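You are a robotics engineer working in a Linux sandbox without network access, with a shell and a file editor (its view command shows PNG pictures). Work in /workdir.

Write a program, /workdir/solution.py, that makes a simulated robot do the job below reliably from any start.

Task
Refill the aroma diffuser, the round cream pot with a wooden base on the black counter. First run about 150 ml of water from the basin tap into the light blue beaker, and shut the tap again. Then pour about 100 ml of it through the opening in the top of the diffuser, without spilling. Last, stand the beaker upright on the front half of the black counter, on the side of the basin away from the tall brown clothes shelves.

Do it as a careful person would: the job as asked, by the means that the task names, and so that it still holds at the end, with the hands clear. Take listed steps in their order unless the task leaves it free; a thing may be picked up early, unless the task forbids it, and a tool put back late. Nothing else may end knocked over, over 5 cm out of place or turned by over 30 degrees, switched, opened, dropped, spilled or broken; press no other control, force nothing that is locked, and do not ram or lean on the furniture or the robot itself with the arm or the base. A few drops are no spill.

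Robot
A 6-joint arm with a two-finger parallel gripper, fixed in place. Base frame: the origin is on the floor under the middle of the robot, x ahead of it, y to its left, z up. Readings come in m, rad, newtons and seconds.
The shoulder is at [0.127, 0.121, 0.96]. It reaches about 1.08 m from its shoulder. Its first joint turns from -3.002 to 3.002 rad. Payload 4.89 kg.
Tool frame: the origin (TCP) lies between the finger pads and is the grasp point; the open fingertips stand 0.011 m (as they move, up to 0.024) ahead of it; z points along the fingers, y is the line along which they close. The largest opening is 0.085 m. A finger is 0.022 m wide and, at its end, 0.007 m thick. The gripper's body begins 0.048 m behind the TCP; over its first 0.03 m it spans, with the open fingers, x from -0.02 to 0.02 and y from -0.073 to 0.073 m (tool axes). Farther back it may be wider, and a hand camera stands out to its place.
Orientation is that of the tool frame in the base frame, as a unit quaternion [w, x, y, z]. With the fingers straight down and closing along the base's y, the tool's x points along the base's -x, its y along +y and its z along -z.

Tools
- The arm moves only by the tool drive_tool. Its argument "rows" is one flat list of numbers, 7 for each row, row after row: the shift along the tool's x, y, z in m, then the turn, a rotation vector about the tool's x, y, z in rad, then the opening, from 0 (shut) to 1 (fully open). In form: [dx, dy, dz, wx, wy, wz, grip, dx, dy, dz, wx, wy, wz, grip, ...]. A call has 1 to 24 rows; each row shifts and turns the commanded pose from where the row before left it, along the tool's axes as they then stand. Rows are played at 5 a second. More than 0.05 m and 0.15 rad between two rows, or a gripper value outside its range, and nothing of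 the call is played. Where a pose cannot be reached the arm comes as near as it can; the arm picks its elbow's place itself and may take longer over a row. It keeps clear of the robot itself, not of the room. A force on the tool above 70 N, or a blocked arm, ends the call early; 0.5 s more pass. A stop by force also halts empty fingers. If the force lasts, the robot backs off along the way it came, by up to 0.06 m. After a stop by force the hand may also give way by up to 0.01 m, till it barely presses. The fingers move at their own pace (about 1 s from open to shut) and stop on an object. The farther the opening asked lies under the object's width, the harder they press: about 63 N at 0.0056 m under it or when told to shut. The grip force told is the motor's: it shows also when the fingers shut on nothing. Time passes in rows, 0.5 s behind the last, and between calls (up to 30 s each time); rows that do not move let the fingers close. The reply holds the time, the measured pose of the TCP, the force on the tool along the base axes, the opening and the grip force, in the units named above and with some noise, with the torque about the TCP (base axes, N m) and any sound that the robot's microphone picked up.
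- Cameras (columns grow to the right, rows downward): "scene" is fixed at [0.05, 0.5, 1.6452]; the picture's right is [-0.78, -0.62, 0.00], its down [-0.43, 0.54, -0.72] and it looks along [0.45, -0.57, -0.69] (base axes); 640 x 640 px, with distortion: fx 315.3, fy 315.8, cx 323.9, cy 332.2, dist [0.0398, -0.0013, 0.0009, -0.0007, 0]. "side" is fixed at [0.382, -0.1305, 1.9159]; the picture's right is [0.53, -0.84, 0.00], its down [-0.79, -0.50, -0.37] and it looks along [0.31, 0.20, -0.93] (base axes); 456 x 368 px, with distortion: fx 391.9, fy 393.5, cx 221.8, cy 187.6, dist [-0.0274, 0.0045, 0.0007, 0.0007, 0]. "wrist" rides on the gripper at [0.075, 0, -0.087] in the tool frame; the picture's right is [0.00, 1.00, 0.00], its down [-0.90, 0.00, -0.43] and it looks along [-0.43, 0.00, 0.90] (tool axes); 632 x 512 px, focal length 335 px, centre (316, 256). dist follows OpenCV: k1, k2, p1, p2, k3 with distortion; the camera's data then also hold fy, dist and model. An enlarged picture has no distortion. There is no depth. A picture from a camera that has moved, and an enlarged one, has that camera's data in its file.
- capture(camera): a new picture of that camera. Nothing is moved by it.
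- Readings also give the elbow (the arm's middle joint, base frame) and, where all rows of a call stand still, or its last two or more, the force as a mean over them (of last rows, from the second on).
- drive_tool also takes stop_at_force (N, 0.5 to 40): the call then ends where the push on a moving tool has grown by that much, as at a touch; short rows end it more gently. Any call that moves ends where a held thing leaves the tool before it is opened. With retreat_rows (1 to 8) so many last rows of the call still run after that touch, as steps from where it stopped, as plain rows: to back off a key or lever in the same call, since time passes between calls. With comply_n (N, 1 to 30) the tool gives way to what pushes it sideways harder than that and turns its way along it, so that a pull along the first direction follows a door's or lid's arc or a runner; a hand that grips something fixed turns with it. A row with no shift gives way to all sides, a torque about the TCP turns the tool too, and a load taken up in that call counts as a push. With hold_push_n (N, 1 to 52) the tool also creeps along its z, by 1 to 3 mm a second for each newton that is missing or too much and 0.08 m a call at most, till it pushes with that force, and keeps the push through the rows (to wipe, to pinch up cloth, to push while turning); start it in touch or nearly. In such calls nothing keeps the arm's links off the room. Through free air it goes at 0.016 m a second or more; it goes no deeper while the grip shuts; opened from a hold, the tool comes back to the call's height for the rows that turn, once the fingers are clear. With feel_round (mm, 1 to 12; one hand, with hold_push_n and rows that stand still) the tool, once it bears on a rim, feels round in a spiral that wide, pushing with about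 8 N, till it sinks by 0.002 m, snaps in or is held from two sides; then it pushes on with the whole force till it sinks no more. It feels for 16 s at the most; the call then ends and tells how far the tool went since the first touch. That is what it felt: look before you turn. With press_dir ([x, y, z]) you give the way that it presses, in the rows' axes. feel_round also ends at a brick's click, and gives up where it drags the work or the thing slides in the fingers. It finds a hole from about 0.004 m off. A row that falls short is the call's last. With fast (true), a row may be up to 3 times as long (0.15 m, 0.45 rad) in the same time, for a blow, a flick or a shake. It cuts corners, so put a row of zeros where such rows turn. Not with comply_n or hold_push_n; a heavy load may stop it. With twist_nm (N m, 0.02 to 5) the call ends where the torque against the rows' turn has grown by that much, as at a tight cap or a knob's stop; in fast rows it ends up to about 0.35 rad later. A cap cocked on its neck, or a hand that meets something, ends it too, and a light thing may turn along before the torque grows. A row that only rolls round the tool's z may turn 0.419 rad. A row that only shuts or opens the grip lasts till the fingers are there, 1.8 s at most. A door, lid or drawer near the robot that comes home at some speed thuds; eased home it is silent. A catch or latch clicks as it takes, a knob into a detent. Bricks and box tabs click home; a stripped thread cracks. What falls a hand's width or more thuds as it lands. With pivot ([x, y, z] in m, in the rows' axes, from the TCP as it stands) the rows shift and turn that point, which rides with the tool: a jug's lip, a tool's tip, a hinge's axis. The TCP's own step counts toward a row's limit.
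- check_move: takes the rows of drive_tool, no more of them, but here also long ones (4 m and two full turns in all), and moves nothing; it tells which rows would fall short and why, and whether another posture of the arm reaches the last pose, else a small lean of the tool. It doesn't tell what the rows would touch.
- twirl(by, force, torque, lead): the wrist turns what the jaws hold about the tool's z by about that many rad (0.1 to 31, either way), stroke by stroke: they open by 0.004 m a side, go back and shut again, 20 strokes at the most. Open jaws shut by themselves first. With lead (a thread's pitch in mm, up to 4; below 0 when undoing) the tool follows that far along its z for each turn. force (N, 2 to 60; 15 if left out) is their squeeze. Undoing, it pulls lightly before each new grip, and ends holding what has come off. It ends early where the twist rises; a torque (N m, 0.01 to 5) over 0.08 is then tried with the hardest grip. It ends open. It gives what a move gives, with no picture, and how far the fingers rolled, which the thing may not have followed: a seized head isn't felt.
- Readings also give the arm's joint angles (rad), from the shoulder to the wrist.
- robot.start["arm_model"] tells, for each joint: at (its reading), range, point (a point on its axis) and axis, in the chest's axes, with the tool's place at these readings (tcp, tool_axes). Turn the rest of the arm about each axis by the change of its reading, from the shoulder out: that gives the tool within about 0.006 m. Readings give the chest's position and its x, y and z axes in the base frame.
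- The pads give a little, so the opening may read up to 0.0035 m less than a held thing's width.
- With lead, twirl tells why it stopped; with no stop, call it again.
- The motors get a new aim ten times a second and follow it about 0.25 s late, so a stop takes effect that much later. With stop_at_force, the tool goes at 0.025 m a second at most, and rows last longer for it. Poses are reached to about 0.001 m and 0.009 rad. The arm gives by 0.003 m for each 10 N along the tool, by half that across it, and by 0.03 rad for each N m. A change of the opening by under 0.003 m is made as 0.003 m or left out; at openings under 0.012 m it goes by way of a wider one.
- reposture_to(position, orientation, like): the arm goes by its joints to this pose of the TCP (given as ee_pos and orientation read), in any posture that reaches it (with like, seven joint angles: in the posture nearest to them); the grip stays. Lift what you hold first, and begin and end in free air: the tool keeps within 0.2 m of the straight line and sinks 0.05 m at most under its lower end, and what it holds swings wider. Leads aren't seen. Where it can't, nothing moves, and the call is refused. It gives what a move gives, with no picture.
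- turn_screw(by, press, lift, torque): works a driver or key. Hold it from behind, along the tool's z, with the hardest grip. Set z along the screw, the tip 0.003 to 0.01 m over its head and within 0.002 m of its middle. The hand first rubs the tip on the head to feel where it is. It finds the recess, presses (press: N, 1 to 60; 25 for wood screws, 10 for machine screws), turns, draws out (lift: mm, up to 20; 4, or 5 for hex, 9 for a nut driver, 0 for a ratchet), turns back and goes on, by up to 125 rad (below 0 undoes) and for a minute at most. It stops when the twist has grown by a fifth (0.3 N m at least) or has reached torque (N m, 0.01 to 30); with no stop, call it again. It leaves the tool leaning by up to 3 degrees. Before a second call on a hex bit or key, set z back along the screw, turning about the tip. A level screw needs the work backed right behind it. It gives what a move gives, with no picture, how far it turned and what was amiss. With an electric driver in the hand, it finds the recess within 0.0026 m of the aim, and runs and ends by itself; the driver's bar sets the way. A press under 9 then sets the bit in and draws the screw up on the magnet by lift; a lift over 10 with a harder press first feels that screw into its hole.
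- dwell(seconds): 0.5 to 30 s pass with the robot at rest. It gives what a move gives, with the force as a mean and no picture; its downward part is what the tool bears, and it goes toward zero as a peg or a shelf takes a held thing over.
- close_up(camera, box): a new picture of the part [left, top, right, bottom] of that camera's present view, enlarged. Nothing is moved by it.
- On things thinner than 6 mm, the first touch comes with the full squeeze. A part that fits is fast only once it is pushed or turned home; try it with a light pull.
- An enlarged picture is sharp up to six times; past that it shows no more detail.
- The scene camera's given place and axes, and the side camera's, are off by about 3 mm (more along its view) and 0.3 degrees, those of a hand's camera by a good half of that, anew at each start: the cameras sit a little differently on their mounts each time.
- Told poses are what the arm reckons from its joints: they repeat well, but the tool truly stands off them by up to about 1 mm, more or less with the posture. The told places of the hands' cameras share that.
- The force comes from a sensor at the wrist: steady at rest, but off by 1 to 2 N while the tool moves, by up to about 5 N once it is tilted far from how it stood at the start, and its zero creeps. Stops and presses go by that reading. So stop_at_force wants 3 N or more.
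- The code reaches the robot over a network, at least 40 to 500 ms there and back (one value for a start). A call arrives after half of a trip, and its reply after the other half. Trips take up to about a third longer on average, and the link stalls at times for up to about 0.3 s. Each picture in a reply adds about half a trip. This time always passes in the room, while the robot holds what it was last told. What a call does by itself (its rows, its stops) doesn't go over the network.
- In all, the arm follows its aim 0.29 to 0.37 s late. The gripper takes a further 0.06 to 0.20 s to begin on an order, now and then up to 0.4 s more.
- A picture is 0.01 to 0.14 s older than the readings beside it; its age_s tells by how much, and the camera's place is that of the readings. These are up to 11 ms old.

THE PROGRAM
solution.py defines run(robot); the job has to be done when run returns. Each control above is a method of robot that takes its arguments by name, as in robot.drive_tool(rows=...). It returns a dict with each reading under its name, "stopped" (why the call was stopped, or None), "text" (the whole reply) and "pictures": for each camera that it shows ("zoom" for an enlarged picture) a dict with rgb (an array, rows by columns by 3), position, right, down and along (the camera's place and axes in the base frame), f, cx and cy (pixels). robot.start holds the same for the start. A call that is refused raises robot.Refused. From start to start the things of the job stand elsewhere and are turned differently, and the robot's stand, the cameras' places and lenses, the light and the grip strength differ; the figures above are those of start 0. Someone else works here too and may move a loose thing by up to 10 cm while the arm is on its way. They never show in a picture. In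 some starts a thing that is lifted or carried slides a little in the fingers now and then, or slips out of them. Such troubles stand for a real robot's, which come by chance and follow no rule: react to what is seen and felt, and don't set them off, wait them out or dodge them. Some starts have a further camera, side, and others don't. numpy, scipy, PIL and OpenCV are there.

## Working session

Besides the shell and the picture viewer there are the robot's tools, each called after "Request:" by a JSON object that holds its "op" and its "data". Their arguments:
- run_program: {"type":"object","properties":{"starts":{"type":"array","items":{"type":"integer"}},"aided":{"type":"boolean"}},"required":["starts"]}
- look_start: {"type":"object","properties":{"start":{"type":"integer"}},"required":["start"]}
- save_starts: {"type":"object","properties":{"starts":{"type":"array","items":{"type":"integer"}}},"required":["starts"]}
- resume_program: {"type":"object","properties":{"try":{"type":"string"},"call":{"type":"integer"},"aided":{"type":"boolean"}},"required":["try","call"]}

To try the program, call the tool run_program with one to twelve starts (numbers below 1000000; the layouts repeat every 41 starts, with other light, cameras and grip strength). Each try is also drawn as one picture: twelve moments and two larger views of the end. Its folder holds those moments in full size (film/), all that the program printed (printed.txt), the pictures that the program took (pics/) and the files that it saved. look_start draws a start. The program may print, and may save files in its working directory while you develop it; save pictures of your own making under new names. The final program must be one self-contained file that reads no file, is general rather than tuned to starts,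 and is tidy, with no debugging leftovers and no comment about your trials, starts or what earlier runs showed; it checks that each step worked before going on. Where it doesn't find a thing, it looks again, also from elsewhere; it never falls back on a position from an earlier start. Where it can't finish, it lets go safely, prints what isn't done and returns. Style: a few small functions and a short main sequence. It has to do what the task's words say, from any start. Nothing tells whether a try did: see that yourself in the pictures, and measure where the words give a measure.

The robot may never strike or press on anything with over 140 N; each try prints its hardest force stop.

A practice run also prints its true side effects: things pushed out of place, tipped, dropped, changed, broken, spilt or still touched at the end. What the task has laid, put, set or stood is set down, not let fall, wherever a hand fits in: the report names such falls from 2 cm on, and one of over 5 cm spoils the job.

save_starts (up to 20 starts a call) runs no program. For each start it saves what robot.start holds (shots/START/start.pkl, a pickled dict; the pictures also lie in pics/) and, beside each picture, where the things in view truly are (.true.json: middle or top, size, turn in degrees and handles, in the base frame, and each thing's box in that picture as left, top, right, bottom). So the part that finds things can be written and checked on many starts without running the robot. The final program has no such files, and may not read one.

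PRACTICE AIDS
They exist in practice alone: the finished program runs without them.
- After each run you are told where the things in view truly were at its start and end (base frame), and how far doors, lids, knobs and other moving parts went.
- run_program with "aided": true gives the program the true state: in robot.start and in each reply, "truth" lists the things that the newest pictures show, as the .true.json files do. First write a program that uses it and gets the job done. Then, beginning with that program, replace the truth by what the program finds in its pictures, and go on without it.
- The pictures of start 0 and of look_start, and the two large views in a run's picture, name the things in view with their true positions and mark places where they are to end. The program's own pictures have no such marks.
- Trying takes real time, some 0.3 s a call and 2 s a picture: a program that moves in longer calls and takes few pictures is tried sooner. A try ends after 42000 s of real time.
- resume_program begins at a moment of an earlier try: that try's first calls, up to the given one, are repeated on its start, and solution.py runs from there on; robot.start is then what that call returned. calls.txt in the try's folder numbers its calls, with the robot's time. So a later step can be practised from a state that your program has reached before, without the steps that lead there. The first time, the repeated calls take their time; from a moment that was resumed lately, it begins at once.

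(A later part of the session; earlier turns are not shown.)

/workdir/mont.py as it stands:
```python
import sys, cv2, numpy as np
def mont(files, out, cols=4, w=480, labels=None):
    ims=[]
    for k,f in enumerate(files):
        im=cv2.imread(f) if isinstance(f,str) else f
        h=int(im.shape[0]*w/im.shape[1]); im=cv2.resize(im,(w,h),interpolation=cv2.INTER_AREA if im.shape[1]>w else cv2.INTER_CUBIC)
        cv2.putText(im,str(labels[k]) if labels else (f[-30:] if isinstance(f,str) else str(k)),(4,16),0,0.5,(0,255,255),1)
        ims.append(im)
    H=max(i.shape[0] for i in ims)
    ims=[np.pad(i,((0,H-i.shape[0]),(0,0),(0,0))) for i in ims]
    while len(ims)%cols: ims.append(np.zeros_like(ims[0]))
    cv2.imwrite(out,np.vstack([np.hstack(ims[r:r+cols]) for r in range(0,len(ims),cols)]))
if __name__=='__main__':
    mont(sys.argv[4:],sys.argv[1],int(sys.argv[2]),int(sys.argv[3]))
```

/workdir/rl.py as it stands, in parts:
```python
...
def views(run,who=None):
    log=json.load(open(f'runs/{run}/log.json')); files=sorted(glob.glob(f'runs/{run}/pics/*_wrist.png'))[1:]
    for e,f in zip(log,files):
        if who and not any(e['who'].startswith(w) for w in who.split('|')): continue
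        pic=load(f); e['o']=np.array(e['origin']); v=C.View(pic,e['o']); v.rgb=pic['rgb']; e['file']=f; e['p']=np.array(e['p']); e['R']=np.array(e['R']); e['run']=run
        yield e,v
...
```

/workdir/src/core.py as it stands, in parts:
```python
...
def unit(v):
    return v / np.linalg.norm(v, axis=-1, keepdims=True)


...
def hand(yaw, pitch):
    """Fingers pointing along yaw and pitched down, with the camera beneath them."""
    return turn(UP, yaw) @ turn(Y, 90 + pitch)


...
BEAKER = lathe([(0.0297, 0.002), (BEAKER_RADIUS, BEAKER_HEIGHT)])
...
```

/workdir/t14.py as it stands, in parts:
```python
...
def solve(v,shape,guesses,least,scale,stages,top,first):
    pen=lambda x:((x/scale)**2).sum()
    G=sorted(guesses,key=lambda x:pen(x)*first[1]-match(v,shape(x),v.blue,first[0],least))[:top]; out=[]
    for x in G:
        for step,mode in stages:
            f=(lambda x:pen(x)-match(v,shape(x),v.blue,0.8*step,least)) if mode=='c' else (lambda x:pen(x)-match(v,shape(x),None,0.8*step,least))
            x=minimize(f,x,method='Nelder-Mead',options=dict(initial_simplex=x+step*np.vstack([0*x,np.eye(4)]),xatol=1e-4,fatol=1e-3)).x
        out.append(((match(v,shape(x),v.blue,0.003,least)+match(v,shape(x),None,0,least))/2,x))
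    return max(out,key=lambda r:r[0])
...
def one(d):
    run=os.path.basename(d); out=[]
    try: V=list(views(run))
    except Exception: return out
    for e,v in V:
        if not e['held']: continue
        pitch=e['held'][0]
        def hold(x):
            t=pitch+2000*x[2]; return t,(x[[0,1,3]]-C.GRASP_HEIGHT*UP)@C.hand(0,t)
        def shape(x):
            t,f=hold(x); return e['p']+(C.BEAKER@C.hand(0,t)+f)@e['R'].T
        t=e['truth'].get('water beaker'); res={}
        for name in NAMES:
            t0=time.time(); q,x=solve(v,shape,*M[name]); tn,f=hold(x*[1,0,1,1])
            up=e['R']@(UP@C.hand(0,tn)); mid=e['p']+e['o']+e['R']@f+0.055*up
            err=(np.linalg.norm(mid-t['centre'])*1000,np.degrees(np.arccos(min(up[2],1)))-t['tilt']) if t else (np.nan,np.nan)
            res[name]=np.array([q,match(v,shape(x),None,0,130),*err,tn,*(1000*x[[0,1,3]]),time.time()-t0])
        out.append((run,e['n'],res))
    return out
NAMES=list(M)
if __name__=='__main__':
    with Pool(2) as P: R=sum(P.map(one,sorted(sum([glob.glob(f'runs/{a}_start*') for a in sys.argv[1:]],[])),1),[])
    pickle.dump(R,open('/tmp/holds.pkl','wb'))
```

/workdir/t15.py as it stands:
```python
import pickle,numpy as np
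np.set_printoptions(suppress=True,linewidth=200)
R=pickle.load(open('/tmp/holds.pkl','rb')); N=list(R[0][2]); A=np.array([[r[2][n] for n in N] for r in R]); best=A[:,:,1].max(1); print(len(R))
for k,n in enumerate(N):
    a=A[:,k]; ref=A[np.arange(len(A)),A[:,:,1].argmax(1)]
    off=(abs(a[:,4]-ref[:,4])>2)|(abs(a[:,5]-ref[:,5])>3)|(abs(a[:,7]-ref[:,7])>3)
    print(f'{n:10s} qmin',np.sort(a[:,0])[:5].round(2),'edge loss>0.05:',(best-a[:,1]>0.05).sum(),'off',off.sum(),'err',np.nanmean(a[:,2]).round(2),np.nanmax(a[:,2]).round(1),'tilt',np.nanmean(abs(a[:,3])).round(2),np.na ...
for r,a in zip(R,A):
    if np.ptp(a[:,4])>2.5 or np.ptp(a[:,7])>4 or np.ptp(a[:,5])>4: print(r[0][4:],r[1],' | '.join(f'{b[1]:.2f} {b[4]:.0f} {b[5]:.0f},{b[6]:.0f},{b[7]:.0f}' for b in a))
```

View /tmp/s.png

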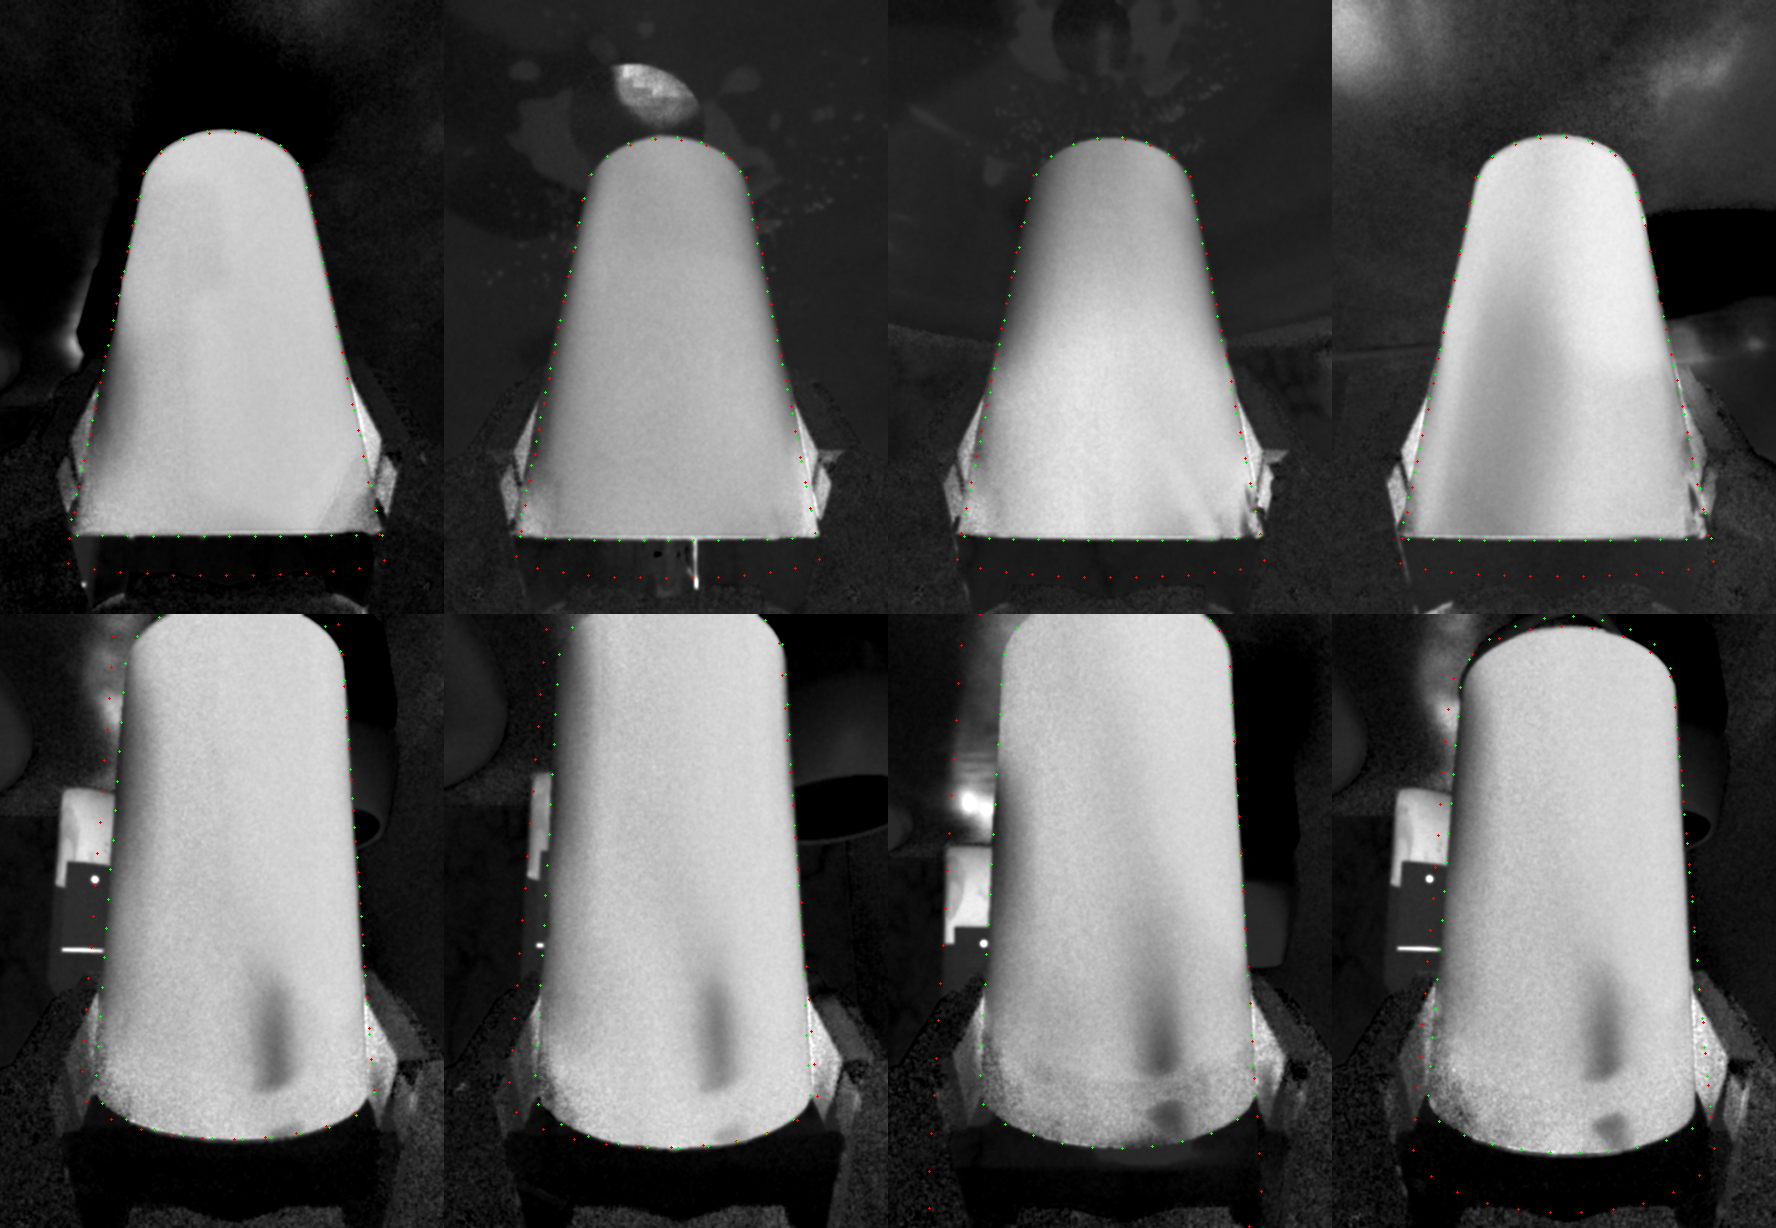

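```bash
cd /workdir && cat > t17.py <<'E'
from rl import *
import os,time,pickle
from multiprocessing import Pool
from scipy import ndimage
from scipy.optimize import minimize
from t14 import match as match0
UP=C.UP
def match(self, body, image=None, slack=0.0):
    hull = self.hull(body); hull = np.vstack([hull, hull[:1]])
    run = np.r_[0, np.cumsum(np.linalg.norm(np.diff(hull, axis=0), axis=1))]
    outline = np.column_stack([np.interp(np.arange(160) * run[-1] / 160, run, column) for column in hull.T])
    outward = C.unit(np.roll(outline, -1, 0) - np.roll(outline, 1, 0))[:, ::-1] * [1, -1]
    gap = max(1.2, slack * self.f / np.linalg.norm(body[0] - self.eye))
    pixels = np.stack([outline - gap * outward, outline + gap * outward]).transpose(2, 0, 1)[::-1]
    pixels[0]=np.minimum(pixels[0],511)
    seen = ndimage.map_coordinates(self.free2, pixels, order=0).min(0) > 0
    drop=lambda values: np.subtract(*ndimage.map_coordinates(values, pixels, order=1))
    contrast = np.hypot(drop(self.bright), drop(self.blue) / 2) if image is None else drop(image)
    return np.tanh(2 * contrast[seen]).sum() / max(seen.sum(), 60)
def solve(v,shape,guesses,step,clip,scale,top):
    im=v.blue if clip is None else np.minimum(v.blue,np.median(v.blue[200:400,280:350])-clip)
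    pen=lambda x:((x/scale)**2).sum()
    G=sorted(guesses,key=lambda x:-match(v,shape(x),im,0.6*step))[:top]; out=[]
    for x in G:
        for s,col in ((step/2,im),(step/4,im),(0.001,None),(0.0004,None)):
            x=minimize(lambda x:pen(x)-match(v,shape(x),col,0.8*s),x,method='Nelder-Mead',options=dict(initial_simplex=x+s*np.vstack([0*x,np.eye(4)]),xatol=1e-4,fatol=1e-3)).x
        out.append(((match(v,shape(x),im,0.003)+match(v,shape(x)))/2,x))
    return out
G0=np.mgrid[-0.008:0.009:0.008, 0:1, -0.004:0.005:0.002, -0.024:0.025:0.006].reshape(4, -1).T
G1=np.mgrid[-0.004:0.0041:0.004, -0.003:0.0031:0.003, -0.006:0.0061:0.002, -0.024:0.025:0.004].reshape(4, -1).T
inf=np.inf; S=np.array([inf,inf,0.015,inf]); S2=np.array([0.04,inf,0.02,inf])
M={'a':(G0,0.006,None,S,4),'aclip':(G0,0.006,0.4,S,4),'y':(G1,0.004,None,S,8),'yclip':(G1,0.004,0.4,S,8),'yprior':(G1,0.004,0.4,S2,4)}
Y,X=(np.indices((512,632))-np.array([255.5,315.5])[:,None,None])
def one(d):
    run=os.path.basename(d); out=[]
    for e,v in views(run):
        if not e['held']: continue
        v.free2=1.0-((Y/v.f>0.115)&(abs(X/v.f)>0.3))
        pitch=e['held'][0]
        def hold(x):
            t=pitch+2000*x[2]; return t,(x[[0,1,3]]-C.GRASP_HEIGHT*UP)@C.hand(0,t)
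        def shape(x):
            t,f=hold(x); return e['p']+(C.BEAKER@C.hand(0,t)+f)@e['R'].T
        t=e['truth'].get('water beaker'); res={}
        for name in M:
            t0=time.time(); fits=solve(v,shape,*M[name])
            for top in sorted({4,len(fits)}):
                q,x=max(fits[:top],key=lambda r:r[0]); tn,f=hold(x*[1,0,1,1])
                up=e['R']@(UP@C.hand(0,tn)); mid=e['p']+e['o']+e['R']@f+0.055*up
                err=(np.linalg.norm(mid-t['centre'])*1000,np.degrees(np.arccos(min(up[2],1)))-t['tilt']) if t else (np.nan,np.nan)
                res[name+str(top)]=np.array([q,match(v,shape(x)),*err,tn,*(1000*x[[0,1,3]]),time.time()-t0])
        out.append((run,e['n'],res))
    return out
if __name__=='__main__':
    with Pool(2) as P: R=sum(P.map(one,sorted(sum([glob.glob(f'runs/{a}_start*') for a in sys.argv[1:]],[])),1),[])
    pickle.dump(R,open('/tmp/holds.pkl','wb'))
E
(time python3 t17.py 016 017 018; python3 t15.py) > /tmp/t17.out 2>&1
```

```text
Still running in the background as job /tmp/bash_jobs.1000/54496653b700 (pid 6823).
```

```bash
cd /workdir; cat /tmp/t17.out; cat t17.py; cat t15.py
```

```text
real	20m9.960s
user	39m13.254s
sys	0m4.296s
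424
a4         qmin [0.48 0.51 0.52 0.56 0.58] edge loss>0.05: 16 off 16 err 2.41 8.1 tilt 0.51 3.8 t 0.7
aclip4     qmin [0.41 0.48 0.52 0.55 0.55] edge loss>0.05: 14 off 14 err 2.37 8.0 tilt 0.49 2.7 t 0.7
y4         qmin [0.53 0.56 0.57 0.59 0.6 ] edge loss>0.05: 11 off 6 err 2.31 7.7 tilt 0.5 3.8 t 1.57
y8         qmin [0.53 0.56 0.57 0.6  0.6 ] edge loss>0.05: 15 off 9 err 2.41 8.3 tilt 0.53 3.9 t 1.57
yclip4     qmin [0.51 0.52 0.55 0.57 0.58] edge loss>0.05: 8 off 3 err 2.27 7.6 tilt 0.49 3.8 t 1.58
yclip8     qmin [0.51 0.52 0.55 0.58 0.58] edge loss>0.05: 8 off 6 err 2.38 8.2 tilt 0.53 3.8 t 1.58
yprior4    qmin [0.5  0.53 0.55 0.57 0.57] edge loss>0.05: 7 off 4 err 2.24 7.3 tilt 0.47 4.7 t 0.97
start23 69 0.36 37 6,0,2 | 0.38 39 6,2,2 | 0.50 38 2,1,5 | 0.37 38 6,2,2 | 0.50 38 2,1,5 | 0.38 39 6,2,1 | 0.50 38 2,1,5
start23 71 0.49 41 4,1,2 | 0.63 39 2,1,6 | 0.50 41 3,1,2 | 0.51 43 1,1,2 | 0.63 39 2,1,6 | 0.49 40 4,1,2 | 0.64 40 1,1,6
start23 73 0.50 42 3,1,2 | 0.50 42 2,1,2 | 0.50 42 2,1,2 | 0.50 42 2,1,2 | 0.63 39 1,1,6 | 0.51 43 1,1,2 | 0.63 40 1,1,6
start23 75 0.41 43 1,1,2 | 0.40 41 3,2,2 | 0.41 43 1,1,2 | 0.41 43 1,1,2 | 0.41 43 1,1,2 | 0.41 43 1,1,2 | 0.42 44 0,1,2
start23 79 0.36 38 8,1,4 | 0.31 40 -5,-1,14 | 0.38 41 6,2,4 | 0.38 41 6,2,3 | 0.38 41 6,2,3 | 0.37 40 7,2,4 | 0.38 41 5,2,3
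start6 100 0.38 36 4,3,5 | 0.55 35 -2,1,10 | 0.38 35 4,3,5 | 0.38 36 4,3,5 | 0.38 36 4,3,5 | 0.54 35 -2,1,10 | 0.38 36 4,3,5
start27 72 0.61 33 -1,3,6 | 0.61 32 -1,3,6 | 0.47 35 -1,3,5 | 0.47 35 -1,3,5 | 0.61 32 -1,3,6 | 0.61 32 -1,3,6 | 0.47 35 -1,3,5
start27 84 0.37 32 -16,-1,16 | 0.65 32 -0,3,6 | 0.52 31 2,3,5 | 0.52 31 2,3,5 | 0.65 32 -0,3,6 | 0.65 32 -0,3,6 | 0.65 32 -0,3,6
start30 83 0.51 35 1,0,1 | 0.50 33 3,0,1 | 0.51 34 2,1,1 | 0.60 36 -2,-0,4 | 0.60 36 -2,-0,4 | 0.60 36 -2,-0,4 | 0.60 36 -2,-0,3
start37 81 0.44 21 3,-0,-3 | 0.44 21 3,-0,-3 | 0.44 21 3,-0,-3 | 0.44 21 3,-0,-3 | 0.55 23 -3,-1,-0 | 0.55 23 -3,-1,-0 | 0.55 23 -3,-1,-0
start37 85 0.57 23 -2,-1,-0 | 0.57 23 -2,-1,-0 | 0.57 23 -2,-1,-0 | 0.57 23 -2,-1,-0 | 0.57 23 -2,-1,-0 | 0.57 23 -2,-1,-0 | 0.45 21 3,-1,-2
start101 73 0.48 28 -6,2,-16 | 0.46 29 -8,1,-16 | 0.77 29 -2,4,-13 | 0.77 29 -2,4,-13 | 0.77 29 -2,4,-13 | 0.77 29 -2,4,-13 | 0.77 29 -2,4,-13
start101 76 0.41 27 -8,0,-18 | 0.42 26 -7,0,-18 | 0.66 27 0,4,-13 | 0.66 27 0,4,-13 | 0.42 26 -7,0,-18 | 0.66 27 0,4,-13 | 0.42 25 -7,0,-18
start101 94 0.42 29 -10,-0,-16 | 0.42 29 -10,-0,-16 | 0.72 25 -1,2,-13 | 0.72 25 -1,2,-13 | 0.62 27 -1,3,-13 | 0.72 25 -1,2,-13 | 0.63 26 -1,3,-13
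start101 115 0.70 30 -1,4,-11 | 0.37 30 -11,1,-15 | 0.69 29 1,4,-10 | 0.69 29 1,4,-10 | 0.69 31 -1,4,-10 | 0.69 31 -1,4,-10 | 0.70 30 -1,4,-11
start102 101 0.57 35 1,-1,-4 | 0.57 35 1,-1,-4 | 0.56 36 -0,-2,-4 | 0.54 34 2,-1,-4 | 0.56 36 -1,-2,-4 | 0.56 36 -1,-2,-4 | 0.57 35 1,-1,-4
from rl import *
import os,time,pickle
from multiprocessing import Pool
from scipy import ndimage
from scipy.optimize import minimize
from t14 import match as match0
UP=C.UP
def match(self, body, image=None, slack=0.0):
    hull = self.hull(body); hull = np.vstack([hull, hull[:1]])
    run = np.r_[0, np.cumsum(np.linalg.norm(np.diff(hull, axis=0), axis=1))]
    outline = np.column_stack([np.interp(np.arange(160) * run[-1] / 160, run, column) for column in hull.T])
    outward = C.unit(np.roll(outline, -1, 0) - np.roll(outline, 1, 0))[:, ::-1] * [1, -1]
    gap = max(1.2, slack * self.f / np.linalg.norm(body[0] - self.eye))
    pixels = np.stack([outline - gap * outward, outline + gap * outward]).transpose(2, 0, 1)[::-1]
    pixels[0]=np.minimum(pixels[0],511)
    seen = ndimage.map_coordinates(self.free2, pixels, order=0).min(0) > 0
    drop=lambda values: np.subtract(*ndimage.map_coordinates(values, pixels, order=1))
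    contrast = np.hypot(drop(self.bright), drop(self.blue) / 2) if image is None else drop(image)
    return np.tanh(2 * contrast[seen]).sum() / max(seen.sum(), 60)
def solve(v,shape,guesses,step,clip,scale,top):
    im=v.blue if clip is None else np.minimum(v.blue,np.median(v.blue[200:400,280:350])-clip)
    pen=lambda x:((x/scale)**2).sum()
    G=sorted(guesses,key=lambda x:-match(v,shape(x),im,0.6*step))[:top]; out=[]
    for x in G:
        for s,col in ((step/2,im),(step/4,im),(0.001,None),(0.0004,None)):
            x=minimize(lambda x:pen(x)-match(v,shape(x),col,0.8*s),x,method='Nelder-Mead',options=dict(initial_simplex=x+s*np.vstack([0*x,np.eye(4)]),xatol=1e-4,fatol=1e-3)).x
        out.append(((match(v,shape(x),im,0.003)+match(v,shape(x)))/2,x))
    return out
G0=np.mgrid[-0.008:0.009:0.008, 0:1, -0.004:0.005:0.002, -0.024:0.025:0.006].reshape(4, -1).T
G1=np.mgrid[-0.004:0.0041:0.004, -0.003:0.0031:0.003, -0.006:0.0061:0.002, -0.024:0.025:0.004].reshape(4, -1).T
inf=np.inf; S=np.array([inf,inf,0.015,inf]); S2=np.array([0.04,inf,0.02,inf])
M={'a':(G0,0.006,None,S,4),'aclip':(G0,0.006,0.4,S,4),'y':(G1,0.004,None,S,8),'yclip':(G1,0.004,0.4,S,8),'yprior':(G1,0.004,0.4,S2,4)}
Y,X=(np.indices((512,632))-np.array([255.5,315.5])[:,None,None])
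def one(d):
    run=os.path.basename(d); out=[]
    for e,v in views(run):
        if not e['held']: continue
        v.free2=1.0-((Y/v.f>0.115)&(abs(X/v.f)>0.3))
        pitch=e['held'][0]
        def hold(x):
            t=pitch+2000*x[2]; return t,(x[[0,1,3]]-C.GRASP_HEIGHT*UP)@C.hand(0,t)
        def shape(x):
            t,f=hold(x); return e['p']+(C.BEAKER@C.hand(0,t)+f)@e['R'].T
        t=e['truth'].get('water beaker'); res={}
        for name in M:
            t0=time.time(); fits=solve(v,shape,*M[name])
            for top in sorted({4,len(fits)}):
                q,x=max(fits[:top],key=lambda r:r[0]); tn,f=hold(x*[1,0,1,1])
                up=e['R']@(UP@C.hand(0,tn)); mid=e['p']+e['o']+e['R']@f+0.055*up
                err=(np.linalg.norm(mid-t['centre'])*1000,np.degrees(np.arccos(min(up[2],1)))-t['tilt']) if t else (np.nan,np.nan)
                res[name+str(top)]=np.array([q,match(v,shape(x)),*err,tn,*(1000*x[[0,1,3]]),time.time()-t0])
        out.append((run,e['n'],res))
    return out
if __name__=='__main__':
    with Pool(2) as P: R=sum(P.map(one,sorted(sum([glob.glob(f'runs/{a}_start*') for a in sys.argv[1:]],[])),1),[])
    pickle.dump(R,open('/tmp/holds.pkl','wb'))
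import pickle,numpy as np
np.set_printoptions(suppress=True,linewidth=200)
R=pickle.load(open('/tmp/holds.pkl','rb')); N=list(R[0][2]); A=np.array([[r[2][n] for n in N] for r in R]); best=A[:,:,1].max(1); print(len(R))
for k,n in enumerate(N):
    a=A[:,k]; ref=A[np.arange(len(A)),A[:,:,1].argmax(1)]
    off=(abs(a[:,4]-ref[:,4])>2)|(abs(a[:,5]-ref[:,5])>3)|(abs(a[:,7]-ref[:,7])>3)
    print(f'{n:10s} qmin',np.sort(a[:,0])[:5].round(2),'edge loss>0.05:',(best-a[:,1]>0.05).sum(),'off',off.sum(),'err',np.nanmean(a[:,2]).round(2),np.nanmax(a[:,2]).round(1),'tilt',np.nanmean(abs(a[:,3])).round(2),np.nanmax(abs(a[:,3])).round(1),'t',a[:,-1].mean().round(2))
for r,a in zip(R,A):
    if np.ptp(a[:,4])>2.5 or np.ptp(a[:,7])>4 or np.ptp(a[:,5])>4: print(r[0][4:],r[1],' | '.join(f'{b[1]:.2f} {b[4]:.0f} {b[5]:.0f},{b[6]:.0f},{b[7]:.0f}' for b in a))
```

```bash
cd /workdir; cat src/core.py | head -400
```

```text
"""Refill the aroma diffuser: draw water into the beaker, pour it, and stand the beaker on the counter.

Places are in room axes: the base axes, shifted to lie under the middle of the basin, which is
found first. The beaker and the diffuser are found by fitting their outlines in wrist pictures.
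Lengths are in metres, angles in degrees and water in millilitres.
"""
import itertools
import time

import cv2
import numpy as np
from scipy import ndimage
from scipy.optimize import minimize
from scipy.spatial.transform import Rotation

X, Y, UP = np.eye(3)
TO_DRAW, TO_POUR = 150, 100

# The fitted room: boxes as (x, x, y, y, z, z), round posts as (x, y, radius, top).
COUNTER = 0.9
BOXES = np.array([[-0.293, 9, -9, 9, -9, COUNTER],     # counter
                  [-0.403, 9, 0.615, 9, -9, 9],        # side wall
                  [0.222, 9, -9, 9, -9, 9],            # back wall
                  [0.047, 9, -9, 9, 1.345, 9],         # mirror shelf
                  [-9, -0.348, -9, -0.175, -9, 9]])    # clothes shelves
POSTS = [(0.177, 0.28, 0.042, 1.2), (0.122, 0.011, 0.075, 1.05)]    # bottle, tap
LEVER_PIVOT = np.array([0.181, 0.011, 0.988])
LEVER_TIP, LEVER_GRIP = np.array([0.069, 0.011, 1.025]), np.array([0.083, 0.011, 1.027])
UNDER_TAP = np.array([0.044, 0.011, 0.818])            # the beaker's foot when it catches the stream
HUB = np.array([-0.11, 0.14, 1.16])                    # free air, high enough to carry the beaker over the things
WORKTOP = (-0.27, 0.22), (0.14, 0.59)                  # where loose things can stand
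GOAL = (-0.235, 0.325), (-0.055, 0.545)                # front half of the counter, away from the shelves

# The things.
BEAKER_HEIGHT, BEAKER_RADIUS, GRASP_HEIGHT = 0.11, 0.0357, 0.086
BEAKER_INSIDE = (0.0097, BEAKER_HEIGHT), (0.028, 0.0335)    # heights, radii
DIFFUSER_HEIGHT, DIFFUSER_MOUTH = 0.12, 0.049

# The robot: joint ranges, and the hand as balls (x, y, z, radius) in tool axes.
JOINT_RANGE = np.array([[-2.9, -1.6, 0.25, -1.05, 0.3, -2.95], [2.9, 1.9, 2.7, 4.65, 2.84, 2.95]])
HAND = np.array([(0, side * y, z, r) for side in (1, -1) for y, z, r in
                 [(0.046, 0.003, 0.012), (0.048, -0.018, 0.013), (0.055, -0.04, 0.018),
                  (0.06, -0.065, 0.016), (0.06, -0.085, 0.016), (0.015, -0.068, 0.025)]]
                + [(0, 0, -z, 0.042) for z in (0.115, 0.145, 0.175)]
                + [(0, 0, -0.21, 0.046), (0, 0, -0.26, 0.048), (0.081, 0, -0.098, 0.021), (-0.04, 0, -0.092, 0.022)])
YAWS = np.arange(-90.0, 121, 10)
TAP_PITCH = 55
TAP_ANGLE, TAP_FLOW = 5, 9.4
AMPLE = 0.025                                          # clearance beyond which more is no better


class Trouble(Exception):
    """A step did not work."""


# ---------------------------------------------------------------- geometry

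def unit(v):
    return v / np.linalg.norm(v, axis=-1, keepdims=True)


def turn(axis, degrees):
    angle, skew = np.radians(degrees)[..., None, None], np.cross(np.eye(3), axis)
    return np.eye(3) + np.sin(angle) * skew + (1 - np.cos(angle)) * skew @ skew


def hand(yaw, pitch):
    """Fingers pointing along yaw and pitched down, with the camera beneath them."""
    return turn(UP, yaw) @ turn(Y, 90 + pitch)


def lathe(profile):
    """Points on a round body, given as (radius, height) pairs."""
    ring = turn(UP, np.arange(0, 360, 7.5)) @ X
    return np.concatenate([radius * ring + height * UP for radius, height in profile])


def grid(low, high, step):
    """Points on the counter."""
    xy = np.mgrid[low[0]:high[0] + 1e-6:step, low[1]:high[1] + 1e-6:step].reshape(2, -1).T
    return np.column_stack([xy, np.full(len(xy), COUNTER)])


BASIN = lathe([(1, 0.002)]) * [0.209, 0.273, 1]
BEAKER = lathe([(0.0297, 0.002), (BEAKER_RADIUS, BEAKER_HEIGHT)])
LEVER_END = LEVER_TIP + lathe([(0.0065, 0), (0.0055, 0), (0.003, 0)]) @ turn(Y, 90)
DIFFUSER = lathe([(0.06, 0.002), (0.0625, 0.037), (0.0588, 0.0765), (DIFFUSER_MOUTH, DIFFUSER_HEIGHT)])


def water_held(tilt=0.0, level=BEAKER_HEIGHT):
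    """The water in the tilted beaker when it stands up to this level on the low side."""
    x, z = np.mgrid[-0.0335:0.034:0.0005, 0.01:BEAKER_HEIGHT:0.0005]
    chord = 2 * np.sqrt(np.maximum(np.interp(z, *BEAKER_INSIDE) ** 2 - x ** 2, 0))
    wet = z < level - (np.interp(level, *BEAKER_INSIDE) - x) * np.tan(np.radians(tilt))
    return chord[wet].sum() * 0.0005 ** 2 * 1e6


def posture(p, R):
    """Joint angles for tool poses in base axes, and the corners of the arm from wrist to shoulder."""
    shoulder, along = np.array([0.06, 0, 0.96]), R[..., 2]
    wrist = p - 0.242 * along
    x, y = wrist[..., 0] - shoulder[0], wrist[..., 1]
    q1 = np.arctan2(y, x) - np.arcsin(np.minimum(0.134 / np.hypot(x, y), 1))
    out = turn(UP, np.degrees(q1)) @ X
    left = np.cross(UP, out)
    link = unit(np.cross(along, left))
    forearm = wrist - 0.1 * link
    far, high = ((forearm - shoulder) * out).sum(-1), forearm[..., 2] - shoulder[2]
    q3 = np.arccos(np.clip((far ** 2 + high ** 2 - 0.425 ** 2 - 0.392 ** 2) / (2 * 0.425 * 0.392), -1, 1))
    q2 = np.arctan2(far, high) - np.arctan2(0.392 * np.sin(q3), 0.425 + 0.392 * np.cos(q3))
    q4 = (q2 + q3 + np.pi / 2 - np.arctan2((link * out).sum(-1), link[..., 2]) + 1.3) % (2 * np.pi) - 1.3
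    q5 = np.arccos((along * left).sum(-1))
    q6 = np.arctan2((link * R[..., 1]).sum(-1), -(link * R[..., 0]).sum(-1))
    elbow = shoulder + 0.425 * (np.sin(q2)[..., None] * out + np.cos(q2)[..., None] * UP)
    corners = [wrist, forearm, forearm - 0.14 * left, elbow, elbow + 0.15 * left, shoulder + 0.14 * left]
    return np.stack([q1, q2, q3, q4, q5, q6], -1), corners


def distance(points, posts):
    """How far points lie from the room and from these posts."""
    beyond = [np.maximum(box[::2] - points, points - box[1::2]) for box in BOXES]
    beyond += [np.stack([np.hypot(points[..., 0] - x, points[..., 1] - y) - radius, points[..., 2] - top], -1)
               for x, y, radius, top in posts]
    return np.min([np.linalg.norm(np.maximum(b, 0), axis=-1) for b in beyond], 0)


def grasp_way(foot, R):
    """Tool places for taking up or leaving the beaker: standing off, halfway, grasping, lifted."""
    grasp, back = foot + GRASP_HEIGHT * UP, 0.03 * UP - 0.09 * R[..., 2]
    return np.stack([grasp + back, grasp + back / 2, grasp + 0 * back, grasp + 0 * back + 0.15 * UP], -2)


# ---------------------------------------------------------------- seeing

class View:
    """A wrist picture, as brightness, blueness and creaminess, with a mask of what the hand does not hide."""

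    def __init__(self, picture, origin):
        self.eye = picture["position"] - origin
        self.axes = np.array([picture["right"], picture["down"], picture["along"]])
        self.f, self.centre = picture["f"], np.array([picture["cx"], picture["cy"]]) - 0.5
        logs = cv2.GaussianBlur(np.log(picture["rgb"].astype(np.float32) + 12), (0, 0), 0.8)
        self.bright, self.blue = logs.mean(2), 3 * (logs[..., 1:].mean(2) - logs[..., 0])
        self.cream = cv2.morphologyEx(self.bright - 0.5 * self.blue, cv2.MORPH_OPEN, np.ones((7, 7)))    # without the cord
        y, x = (np.indices(self.bright.shape) - self.centre[::-1, None, None]) / self.f
        self.free = 1.0 - ((y > 0.115) & (abs(x) > 0.3) | (y > 0.66))

    def project(self, points):
        local = (points - self.eye) @ self.axes.T
        return self.centre + self.f * local[..., :2] / np.maximum(local[..., 2:], 0.02)

    def at(self, image, points):
        return ndimage.map_coordinates(image, self.project(points).T[::-1], order=1)

    def hull(self, body):
        return cv2.convexHull(self.project(body).astype(np.float32))[:, 0]

    def covered(self, body):
        return cv2.fillConvexPoly(np.zeros(self.free.shape), self.hull(body).round().astype(np.int32), 1)

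    def match(self, body, image=None, slack=0.0):
        """How much higher the image is inside the body's outline than outside it, 1 at best.

        Without an image, any sharp change of colour along the outline counts.
        """
        hull = self.hull(body)
        hull = np.vstack([hull, hull[:1]])
        run = np.r_[0, np.cumsum(np.linalg.norm(np.diff(hull, axis=0), axis=1))]
        outline = np.column_stack([np.interp(np.arange(160) * run[-1] / 160, run, column) for column in hull.T])
        outward = unit(np.roll(outline, -1, 0) - np.roll(outline, 1, 0))[:, ::-1] * [1, -1]
        gap = max(1.2, slack * self.f / np.linalg.norm(body[0] - self.eye))
        pixels = np.stack([outline - gap * outward, outline + gap * outward]).transpose(2, 0, 1)[::-1]
        seen = ndimage.map_coordinates(self.free, pixels, order=0).min(0) > 0

        def drop(values):
            return np.subtract(*ndimage.map_coordinates(values, pixels, order=1))
        contrast = np.hypot(drop(self.bright), drop(self.blue) / 2) if image is None else drop(image)
        return np.tanh(2 * contrast[seen]).sum() / max(seen.sum(), 60)

    def refine(self, shape, image, x, reach):
        """Adjust x until shape(x) fits: by the image first, then by edges. x[2] is best left near 0."""
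        for step, colour in ((reach, image), (reach / 2, image), (0.001, None), (0.0004, None)):
            simplex = x + step * np.vstack([0 * x, np.eye(len(x))])
            x = minimize(lambda x: (x[2] / 0.015) ** 2 - self.match(shape(x), colour, 0.8 * step), x,
                         method="Nelder-Mead", options=dict(initial_simplex=simplex, xatol=1e-4, fatol=1e-3)).x
        return x, (self.match(shape(x), image, 0.003) + self.match(shape(x))) / 2

    def fit(self, shape, image, guesses, step, least):
        """The x for which shape(x) fits best, starting from guesses a step apart; None if none fits well."""
        guesses = sorted(guesses, key=lambda x: -self.match(shape(x), image, 0.6 * step))
        x, quality = max((self.refine(shape, image, x, step / 2) for x in guesses[:4]), key=lambda fit: fit[1])
        return x if quality > least else None

    def locate(self, body, image, low, high, least, step=0.016, on_counter=True):
        """Where the body stands between these corners, or None if it isn't seen."""
        x = self.fit(lambda x: body + x + COUNTER * UP, image, grid(low, high, step) * [1, 1, 0], step, least)
        return None if x is None else x * [1, 1, not on_counter] + COUNTER * UP

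    def clutter(self):
        """Points on the counter where something thin and pale lies, such as the cord."""
        places = grid((GOAL[0][0] - 0.04, GOAL[0][1] - 0.06), (GOAL[1][0] + 0.06, GOAL[1][1] + 0.05), 0.003)
        pale = cv2.morphologyEx(self.bright, cv2.MORPH_TOPHAT, np.ones((15, 15))) * self.free
        return places[self.at(pale, places + 0.004 * UP) > 0.5]


# ---------------------------------------------------------------- moving

class Arm:
    """The robot in room axes, with what it knows of the things about it."""

    def __init__(self, robot):
        self.robot, self.reply, self.origin, self.opening = robot, robot.start, np.zeros(3), 1.0
        self.beaker = self.diffuser = self.clutter = self.lever_shut = None
        self.water = 0.0            # in the beaker; None until measured after a change
        self.held = None            # (pitch at which the beaker is upright, its foot in tool axes)
        self.tap_open = False

    @property
    def p(self):
        return self.reply["ee_pos"] - self.origin

    @property
    def R(self):
        return Rotation.from_quat(np.roll(self.reply["orientation"], -1)).as_matrix()

    def holding(self, foot, R):
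        """The tool pose that puts the held beaker's foot here."""
        return foot - R @ self.held[1], R

    def held_body(self, pitch, foot):
        return self.p + (BEAKER @ hand(0, pitch) + foot) @ self.R.T

    def look(self):
        return View(self.robot.capture(camera="wrist")["pictures"]["wrist"], self.origin)

    def clearance(self, p, R, mind_beaker=True):
        """The least room that arm and hand have along ways of poses; negative where a pose is out of reach."""
        p, R = np.broadcast_arrays(p[..., None], R)
        q, corners = posture(p[..., 0] + self.origin, R)
        balls, posts = HAND, list(POSTS)
        if self.diffuser is not None:
            posts += [(*self.diffuser[:2], radius, COUNTER + top)
                      for radius, top in ((0.072, 0.04), (0.06, 0.085), (DIFFUSER_MOUTH, DIFFUSER_HEIGHT))]
        if mind_beaker and self.held:
            axis = self.held[1] + np.outer([0.025, 0.055, 0.085], UP @ hand(0, self.held[0]))
            balls = np.vstack([HAND, np.column_stack([axis, [0.036] * 3])])
        elif mind_beaker and self.beaker is not None:
            posts.append((*self.beaker[:2], BEAKER_RADIUS, COUNTER + BEAKER_HEIGHT))
        room = (distance((p[..., :1] + R @ balls[:, :3].T).swapaxes(-1, -2), posts) - balls[:, 3]).min(-1)
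        for a, b, count, radius in zip(corners, corners[1:], (3, 4, 8, 3, 6), (0.048, 0.048, 0.047, 0.062, 0.058)):
            room = np.minimum(room, distance(np.linspace(a, b, count) - self.origin, posts).min(0) - radius)
        return np.where(((q > JOINT_RANGE[0]) & (q < JOINT_RANGE[1])).all(-1), room, -1).min(-1)

    def steps(self, poses, step):
        """The way through these poses, cut into steps that fit a row."""
        way = [(self.p, self.R)]
        for p, R in poses:
            p0, R0 = way[-1]
            spin = Rotation.from_matrix(R0.T @ R).as_rotvec()
            count = int(max(np.linalg.norm(p - p0) / step, np.linalg.norm(spin) / 0.135)) + 1
            way += [(p0 + (p - p0) * t, R0 @ Rotation.from_rotvec(spin * t).as_matrix())
                    for t in np.arange(1, count + 1) / count]
        return way

    def drive(self, rows, **options):
        self.reply = self.robot.drive_tool(rows=[float(v) for row in rows for v in (*row, self.opening)], **options)
        return self.reply["stopped"]

    def move(self, *poses, step=0.03, **options):
        """Go through the poses; tells whether a touch that was asked for ended the move."""
        way = self.steps(poses, step)
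        rows = [(*(p - p0) @ R0, *Rotation.from_matrix(R0.T @ R).as_rotvec()) for (p0, R0), (p, R) in zip(way, way[1:])]
        for first in range(0, len(rows), 24):
            stopped = self.drive(rows[first:first + 24], **options)
            if self.held and not 0.063 < self.reply["grip_width"] < 0.076:
                self.held = self.beaker = None
                if self.water:
                    self.water = None
                raise Trouble("the beaker slipped out of the fingers")
            if stopped and not options:
                raise Trouble(stopped)
            if stopped:
                return True
        return False

    def grip(self, opening):
        self.opening = opening
        self.drive([np.zeros(6)])
        return self.reply["grip_width"]

    def travel(self, p, R):
        """Go to a pose by the simplest way that has room: straight, over the things, or by the hub."""
        rise, fall = [(np.maximum(place, [-9, -9, HUB[2]]), axes) for place, axes in ((self.p, self.R), (p, R))]
        pitch = -np.degrees(np.arcsin(np.clip(R[2, 2], -1, 1)))
        routes = [[], [rise, fall]] + [[rise, (HUB + up * UP, hand(0, pitch)), fall] for up in (0, 0.08)]
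        ways = [self.steps(route + [(p, R)], 0.02) for route in routes]
        room = np.array([self.clearance(*map(np.array, zip(*way))) for way in ways])
        cramped = max(0.004 - self.clearance(self.p[None], self.R[None]), 0)
        self.move(*routes[choose(room + cramped, np.arange(len(routes)) * 0.002)], (p, R))
        if np.linalg.norm(self.p - p) > 0.004:
            self.move((p, R))
        if np.linalg.norm(self.p - p) > 0.004:
            raise Trouble("the arm fell short of a pose")


def choose(room, cost):
    """The index of the cheapest option among those with most room."""
    best = np.argmax(np.minimum(room, AMPLE) - cost)
    if np.ravel(room)[best] < 0.002:
        raise Trouble("there is no room for the arm")
    return best


# ---------------------------------------------------------------- finding the things

def find_basin(arm):
    """Set the room axes: roughly from afar, then from above the basin."""
    for place in ([0.4, -0.1, 1.33], [0.36, -0.2, 1.3], [0.42, 0.0, 1.36]):
        arm.origin = np.zeros(3)
        arm.move((np.array(place), hand(0, 90)), step=0.04)
        view = arm.look()
        rough = view.locate(BASIN, view.bright, (0.55, -0.42), (0.92, -0.02), 0.45, step=0.03)
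        if rough is None:
            continue
        arm.origin = rough * [1, 1, 0]
        arm.travel(np.array([-0.13, 0.013, 1.33]), hand(0, 90))
        view = arm.look()
        exact = view.locate(BASIN, view.bright, (-0.03, -0.03), (0.03, 0.03), 0.45)
        if exact is not None:
            arm.origin = (rough + exact) * [1, 1, 0]
            return
    raise Trouble("the basin was not found")


def survey(arm):
    """Find the beaker, the diffuser and the cord from above."""
    arm.opening, beaker, diffuser = 1.0, None, None
    for place in ([-0.15, 0.39, 1.31], [-0.2, 0.3, 1.3], [-0.1, 0.42, 1.25]):
        arm.travel(np.array(place), hand(0, 90))
        view = arm.look()
        if beaker is None:
            beaker = view.locate(BEAKER, view.blue, *WORKTOP, 0.55)
        if diffuser is None:
            diffuser, arm.clutter = view.locate(DIFFUSER, view.cream, *WORKTOP, 0.45), view.clutter()
        if beaker is not None and diffuser is not None:
            arm.beaker, arm.diffuser = beaker, diffuser
            return
    raise Trouble("no upright beaker was found" if beaker is None else "the diffuser was not found")


def near(place, reach):
    return place[:2] - reach, place[:2] + reach


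def measure_water(arm):
    """Look into the standing beaker and tell how much it holds, from the edge of the water's grey surface."""
    if arm.water is not None:
        return arm.water
    for _ in range(3):
        survey(arm)
        R = hand(YAWS, 90)
        p = arm.beaker + 0.2 * UP + 0.012 * R[..., 0]
        best = choose(arm.clearance(p[:, None], R[:, None]), abs(YAWS) * 1e-4)
        arm.travel(p[best], R[best])
        view = arm.look()
        foot = view.locate(BEAKER, view.blue, *near(arm.beaker, 0.016), 0.6, on_counter=False)
        if foot is not None and np.linalg.norm((foot - arm.beaker)[:2]) < 0.015:
            break
    else:
        raise Trouble("the beaker was not seen from above")
    arm.beaker = np.array([*foot[:2], COUNTER])
    view.free *= view.covered(lathe([(0.031, BEAKER_HEIGHT)]) + foot)
    levels = np.arange(0.01, 0.1, 0.00025)
    scores = [view.match(lathe([(np.interp(h, *BEAKER_INSIDE), h)]) + foot, -view.blue) for h in levels]
    arm.water = water_held(level=levels[np.argmax(scores)]) if max(scores) > 0.45 else 0.0
    return arm.water


def see_hold(arm, view):
    """Note how the beaker has slid or turned between the fingers; tells whether it still sits well."""
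    pitch = arm.held[0]

    def hold(x):
        turned = pitch + 2000 * x[2]
        return turned, (x[[0, 1, 3]] - GRASP_HEIGHT * UP) @ hand(0, turned)
    guesses = np.mgrid[-0.008:0.009:0.008, 0:1, -0.004:0.005:0.002, -0.024:0.025:0.006].reshape(4, -1).T
    x = view.fit(lambda x: arm.held_body(*hold(x)), view.blue, guesses, 0.006, 0.53)
    if x is not None:
        arm.held = hold(x * [1, 0, 1, 1])
    return x is not None and x[3] > -0.013 and 26 < arm.held[0] < 64


def check_hold(arm):
    view = arm.look()
    if not see_hold(arm, view):
        raise Trouble("the beaker has slid too far in the fingers")
    return view


# ---------------------------------------------------------------- handling the beaker
```

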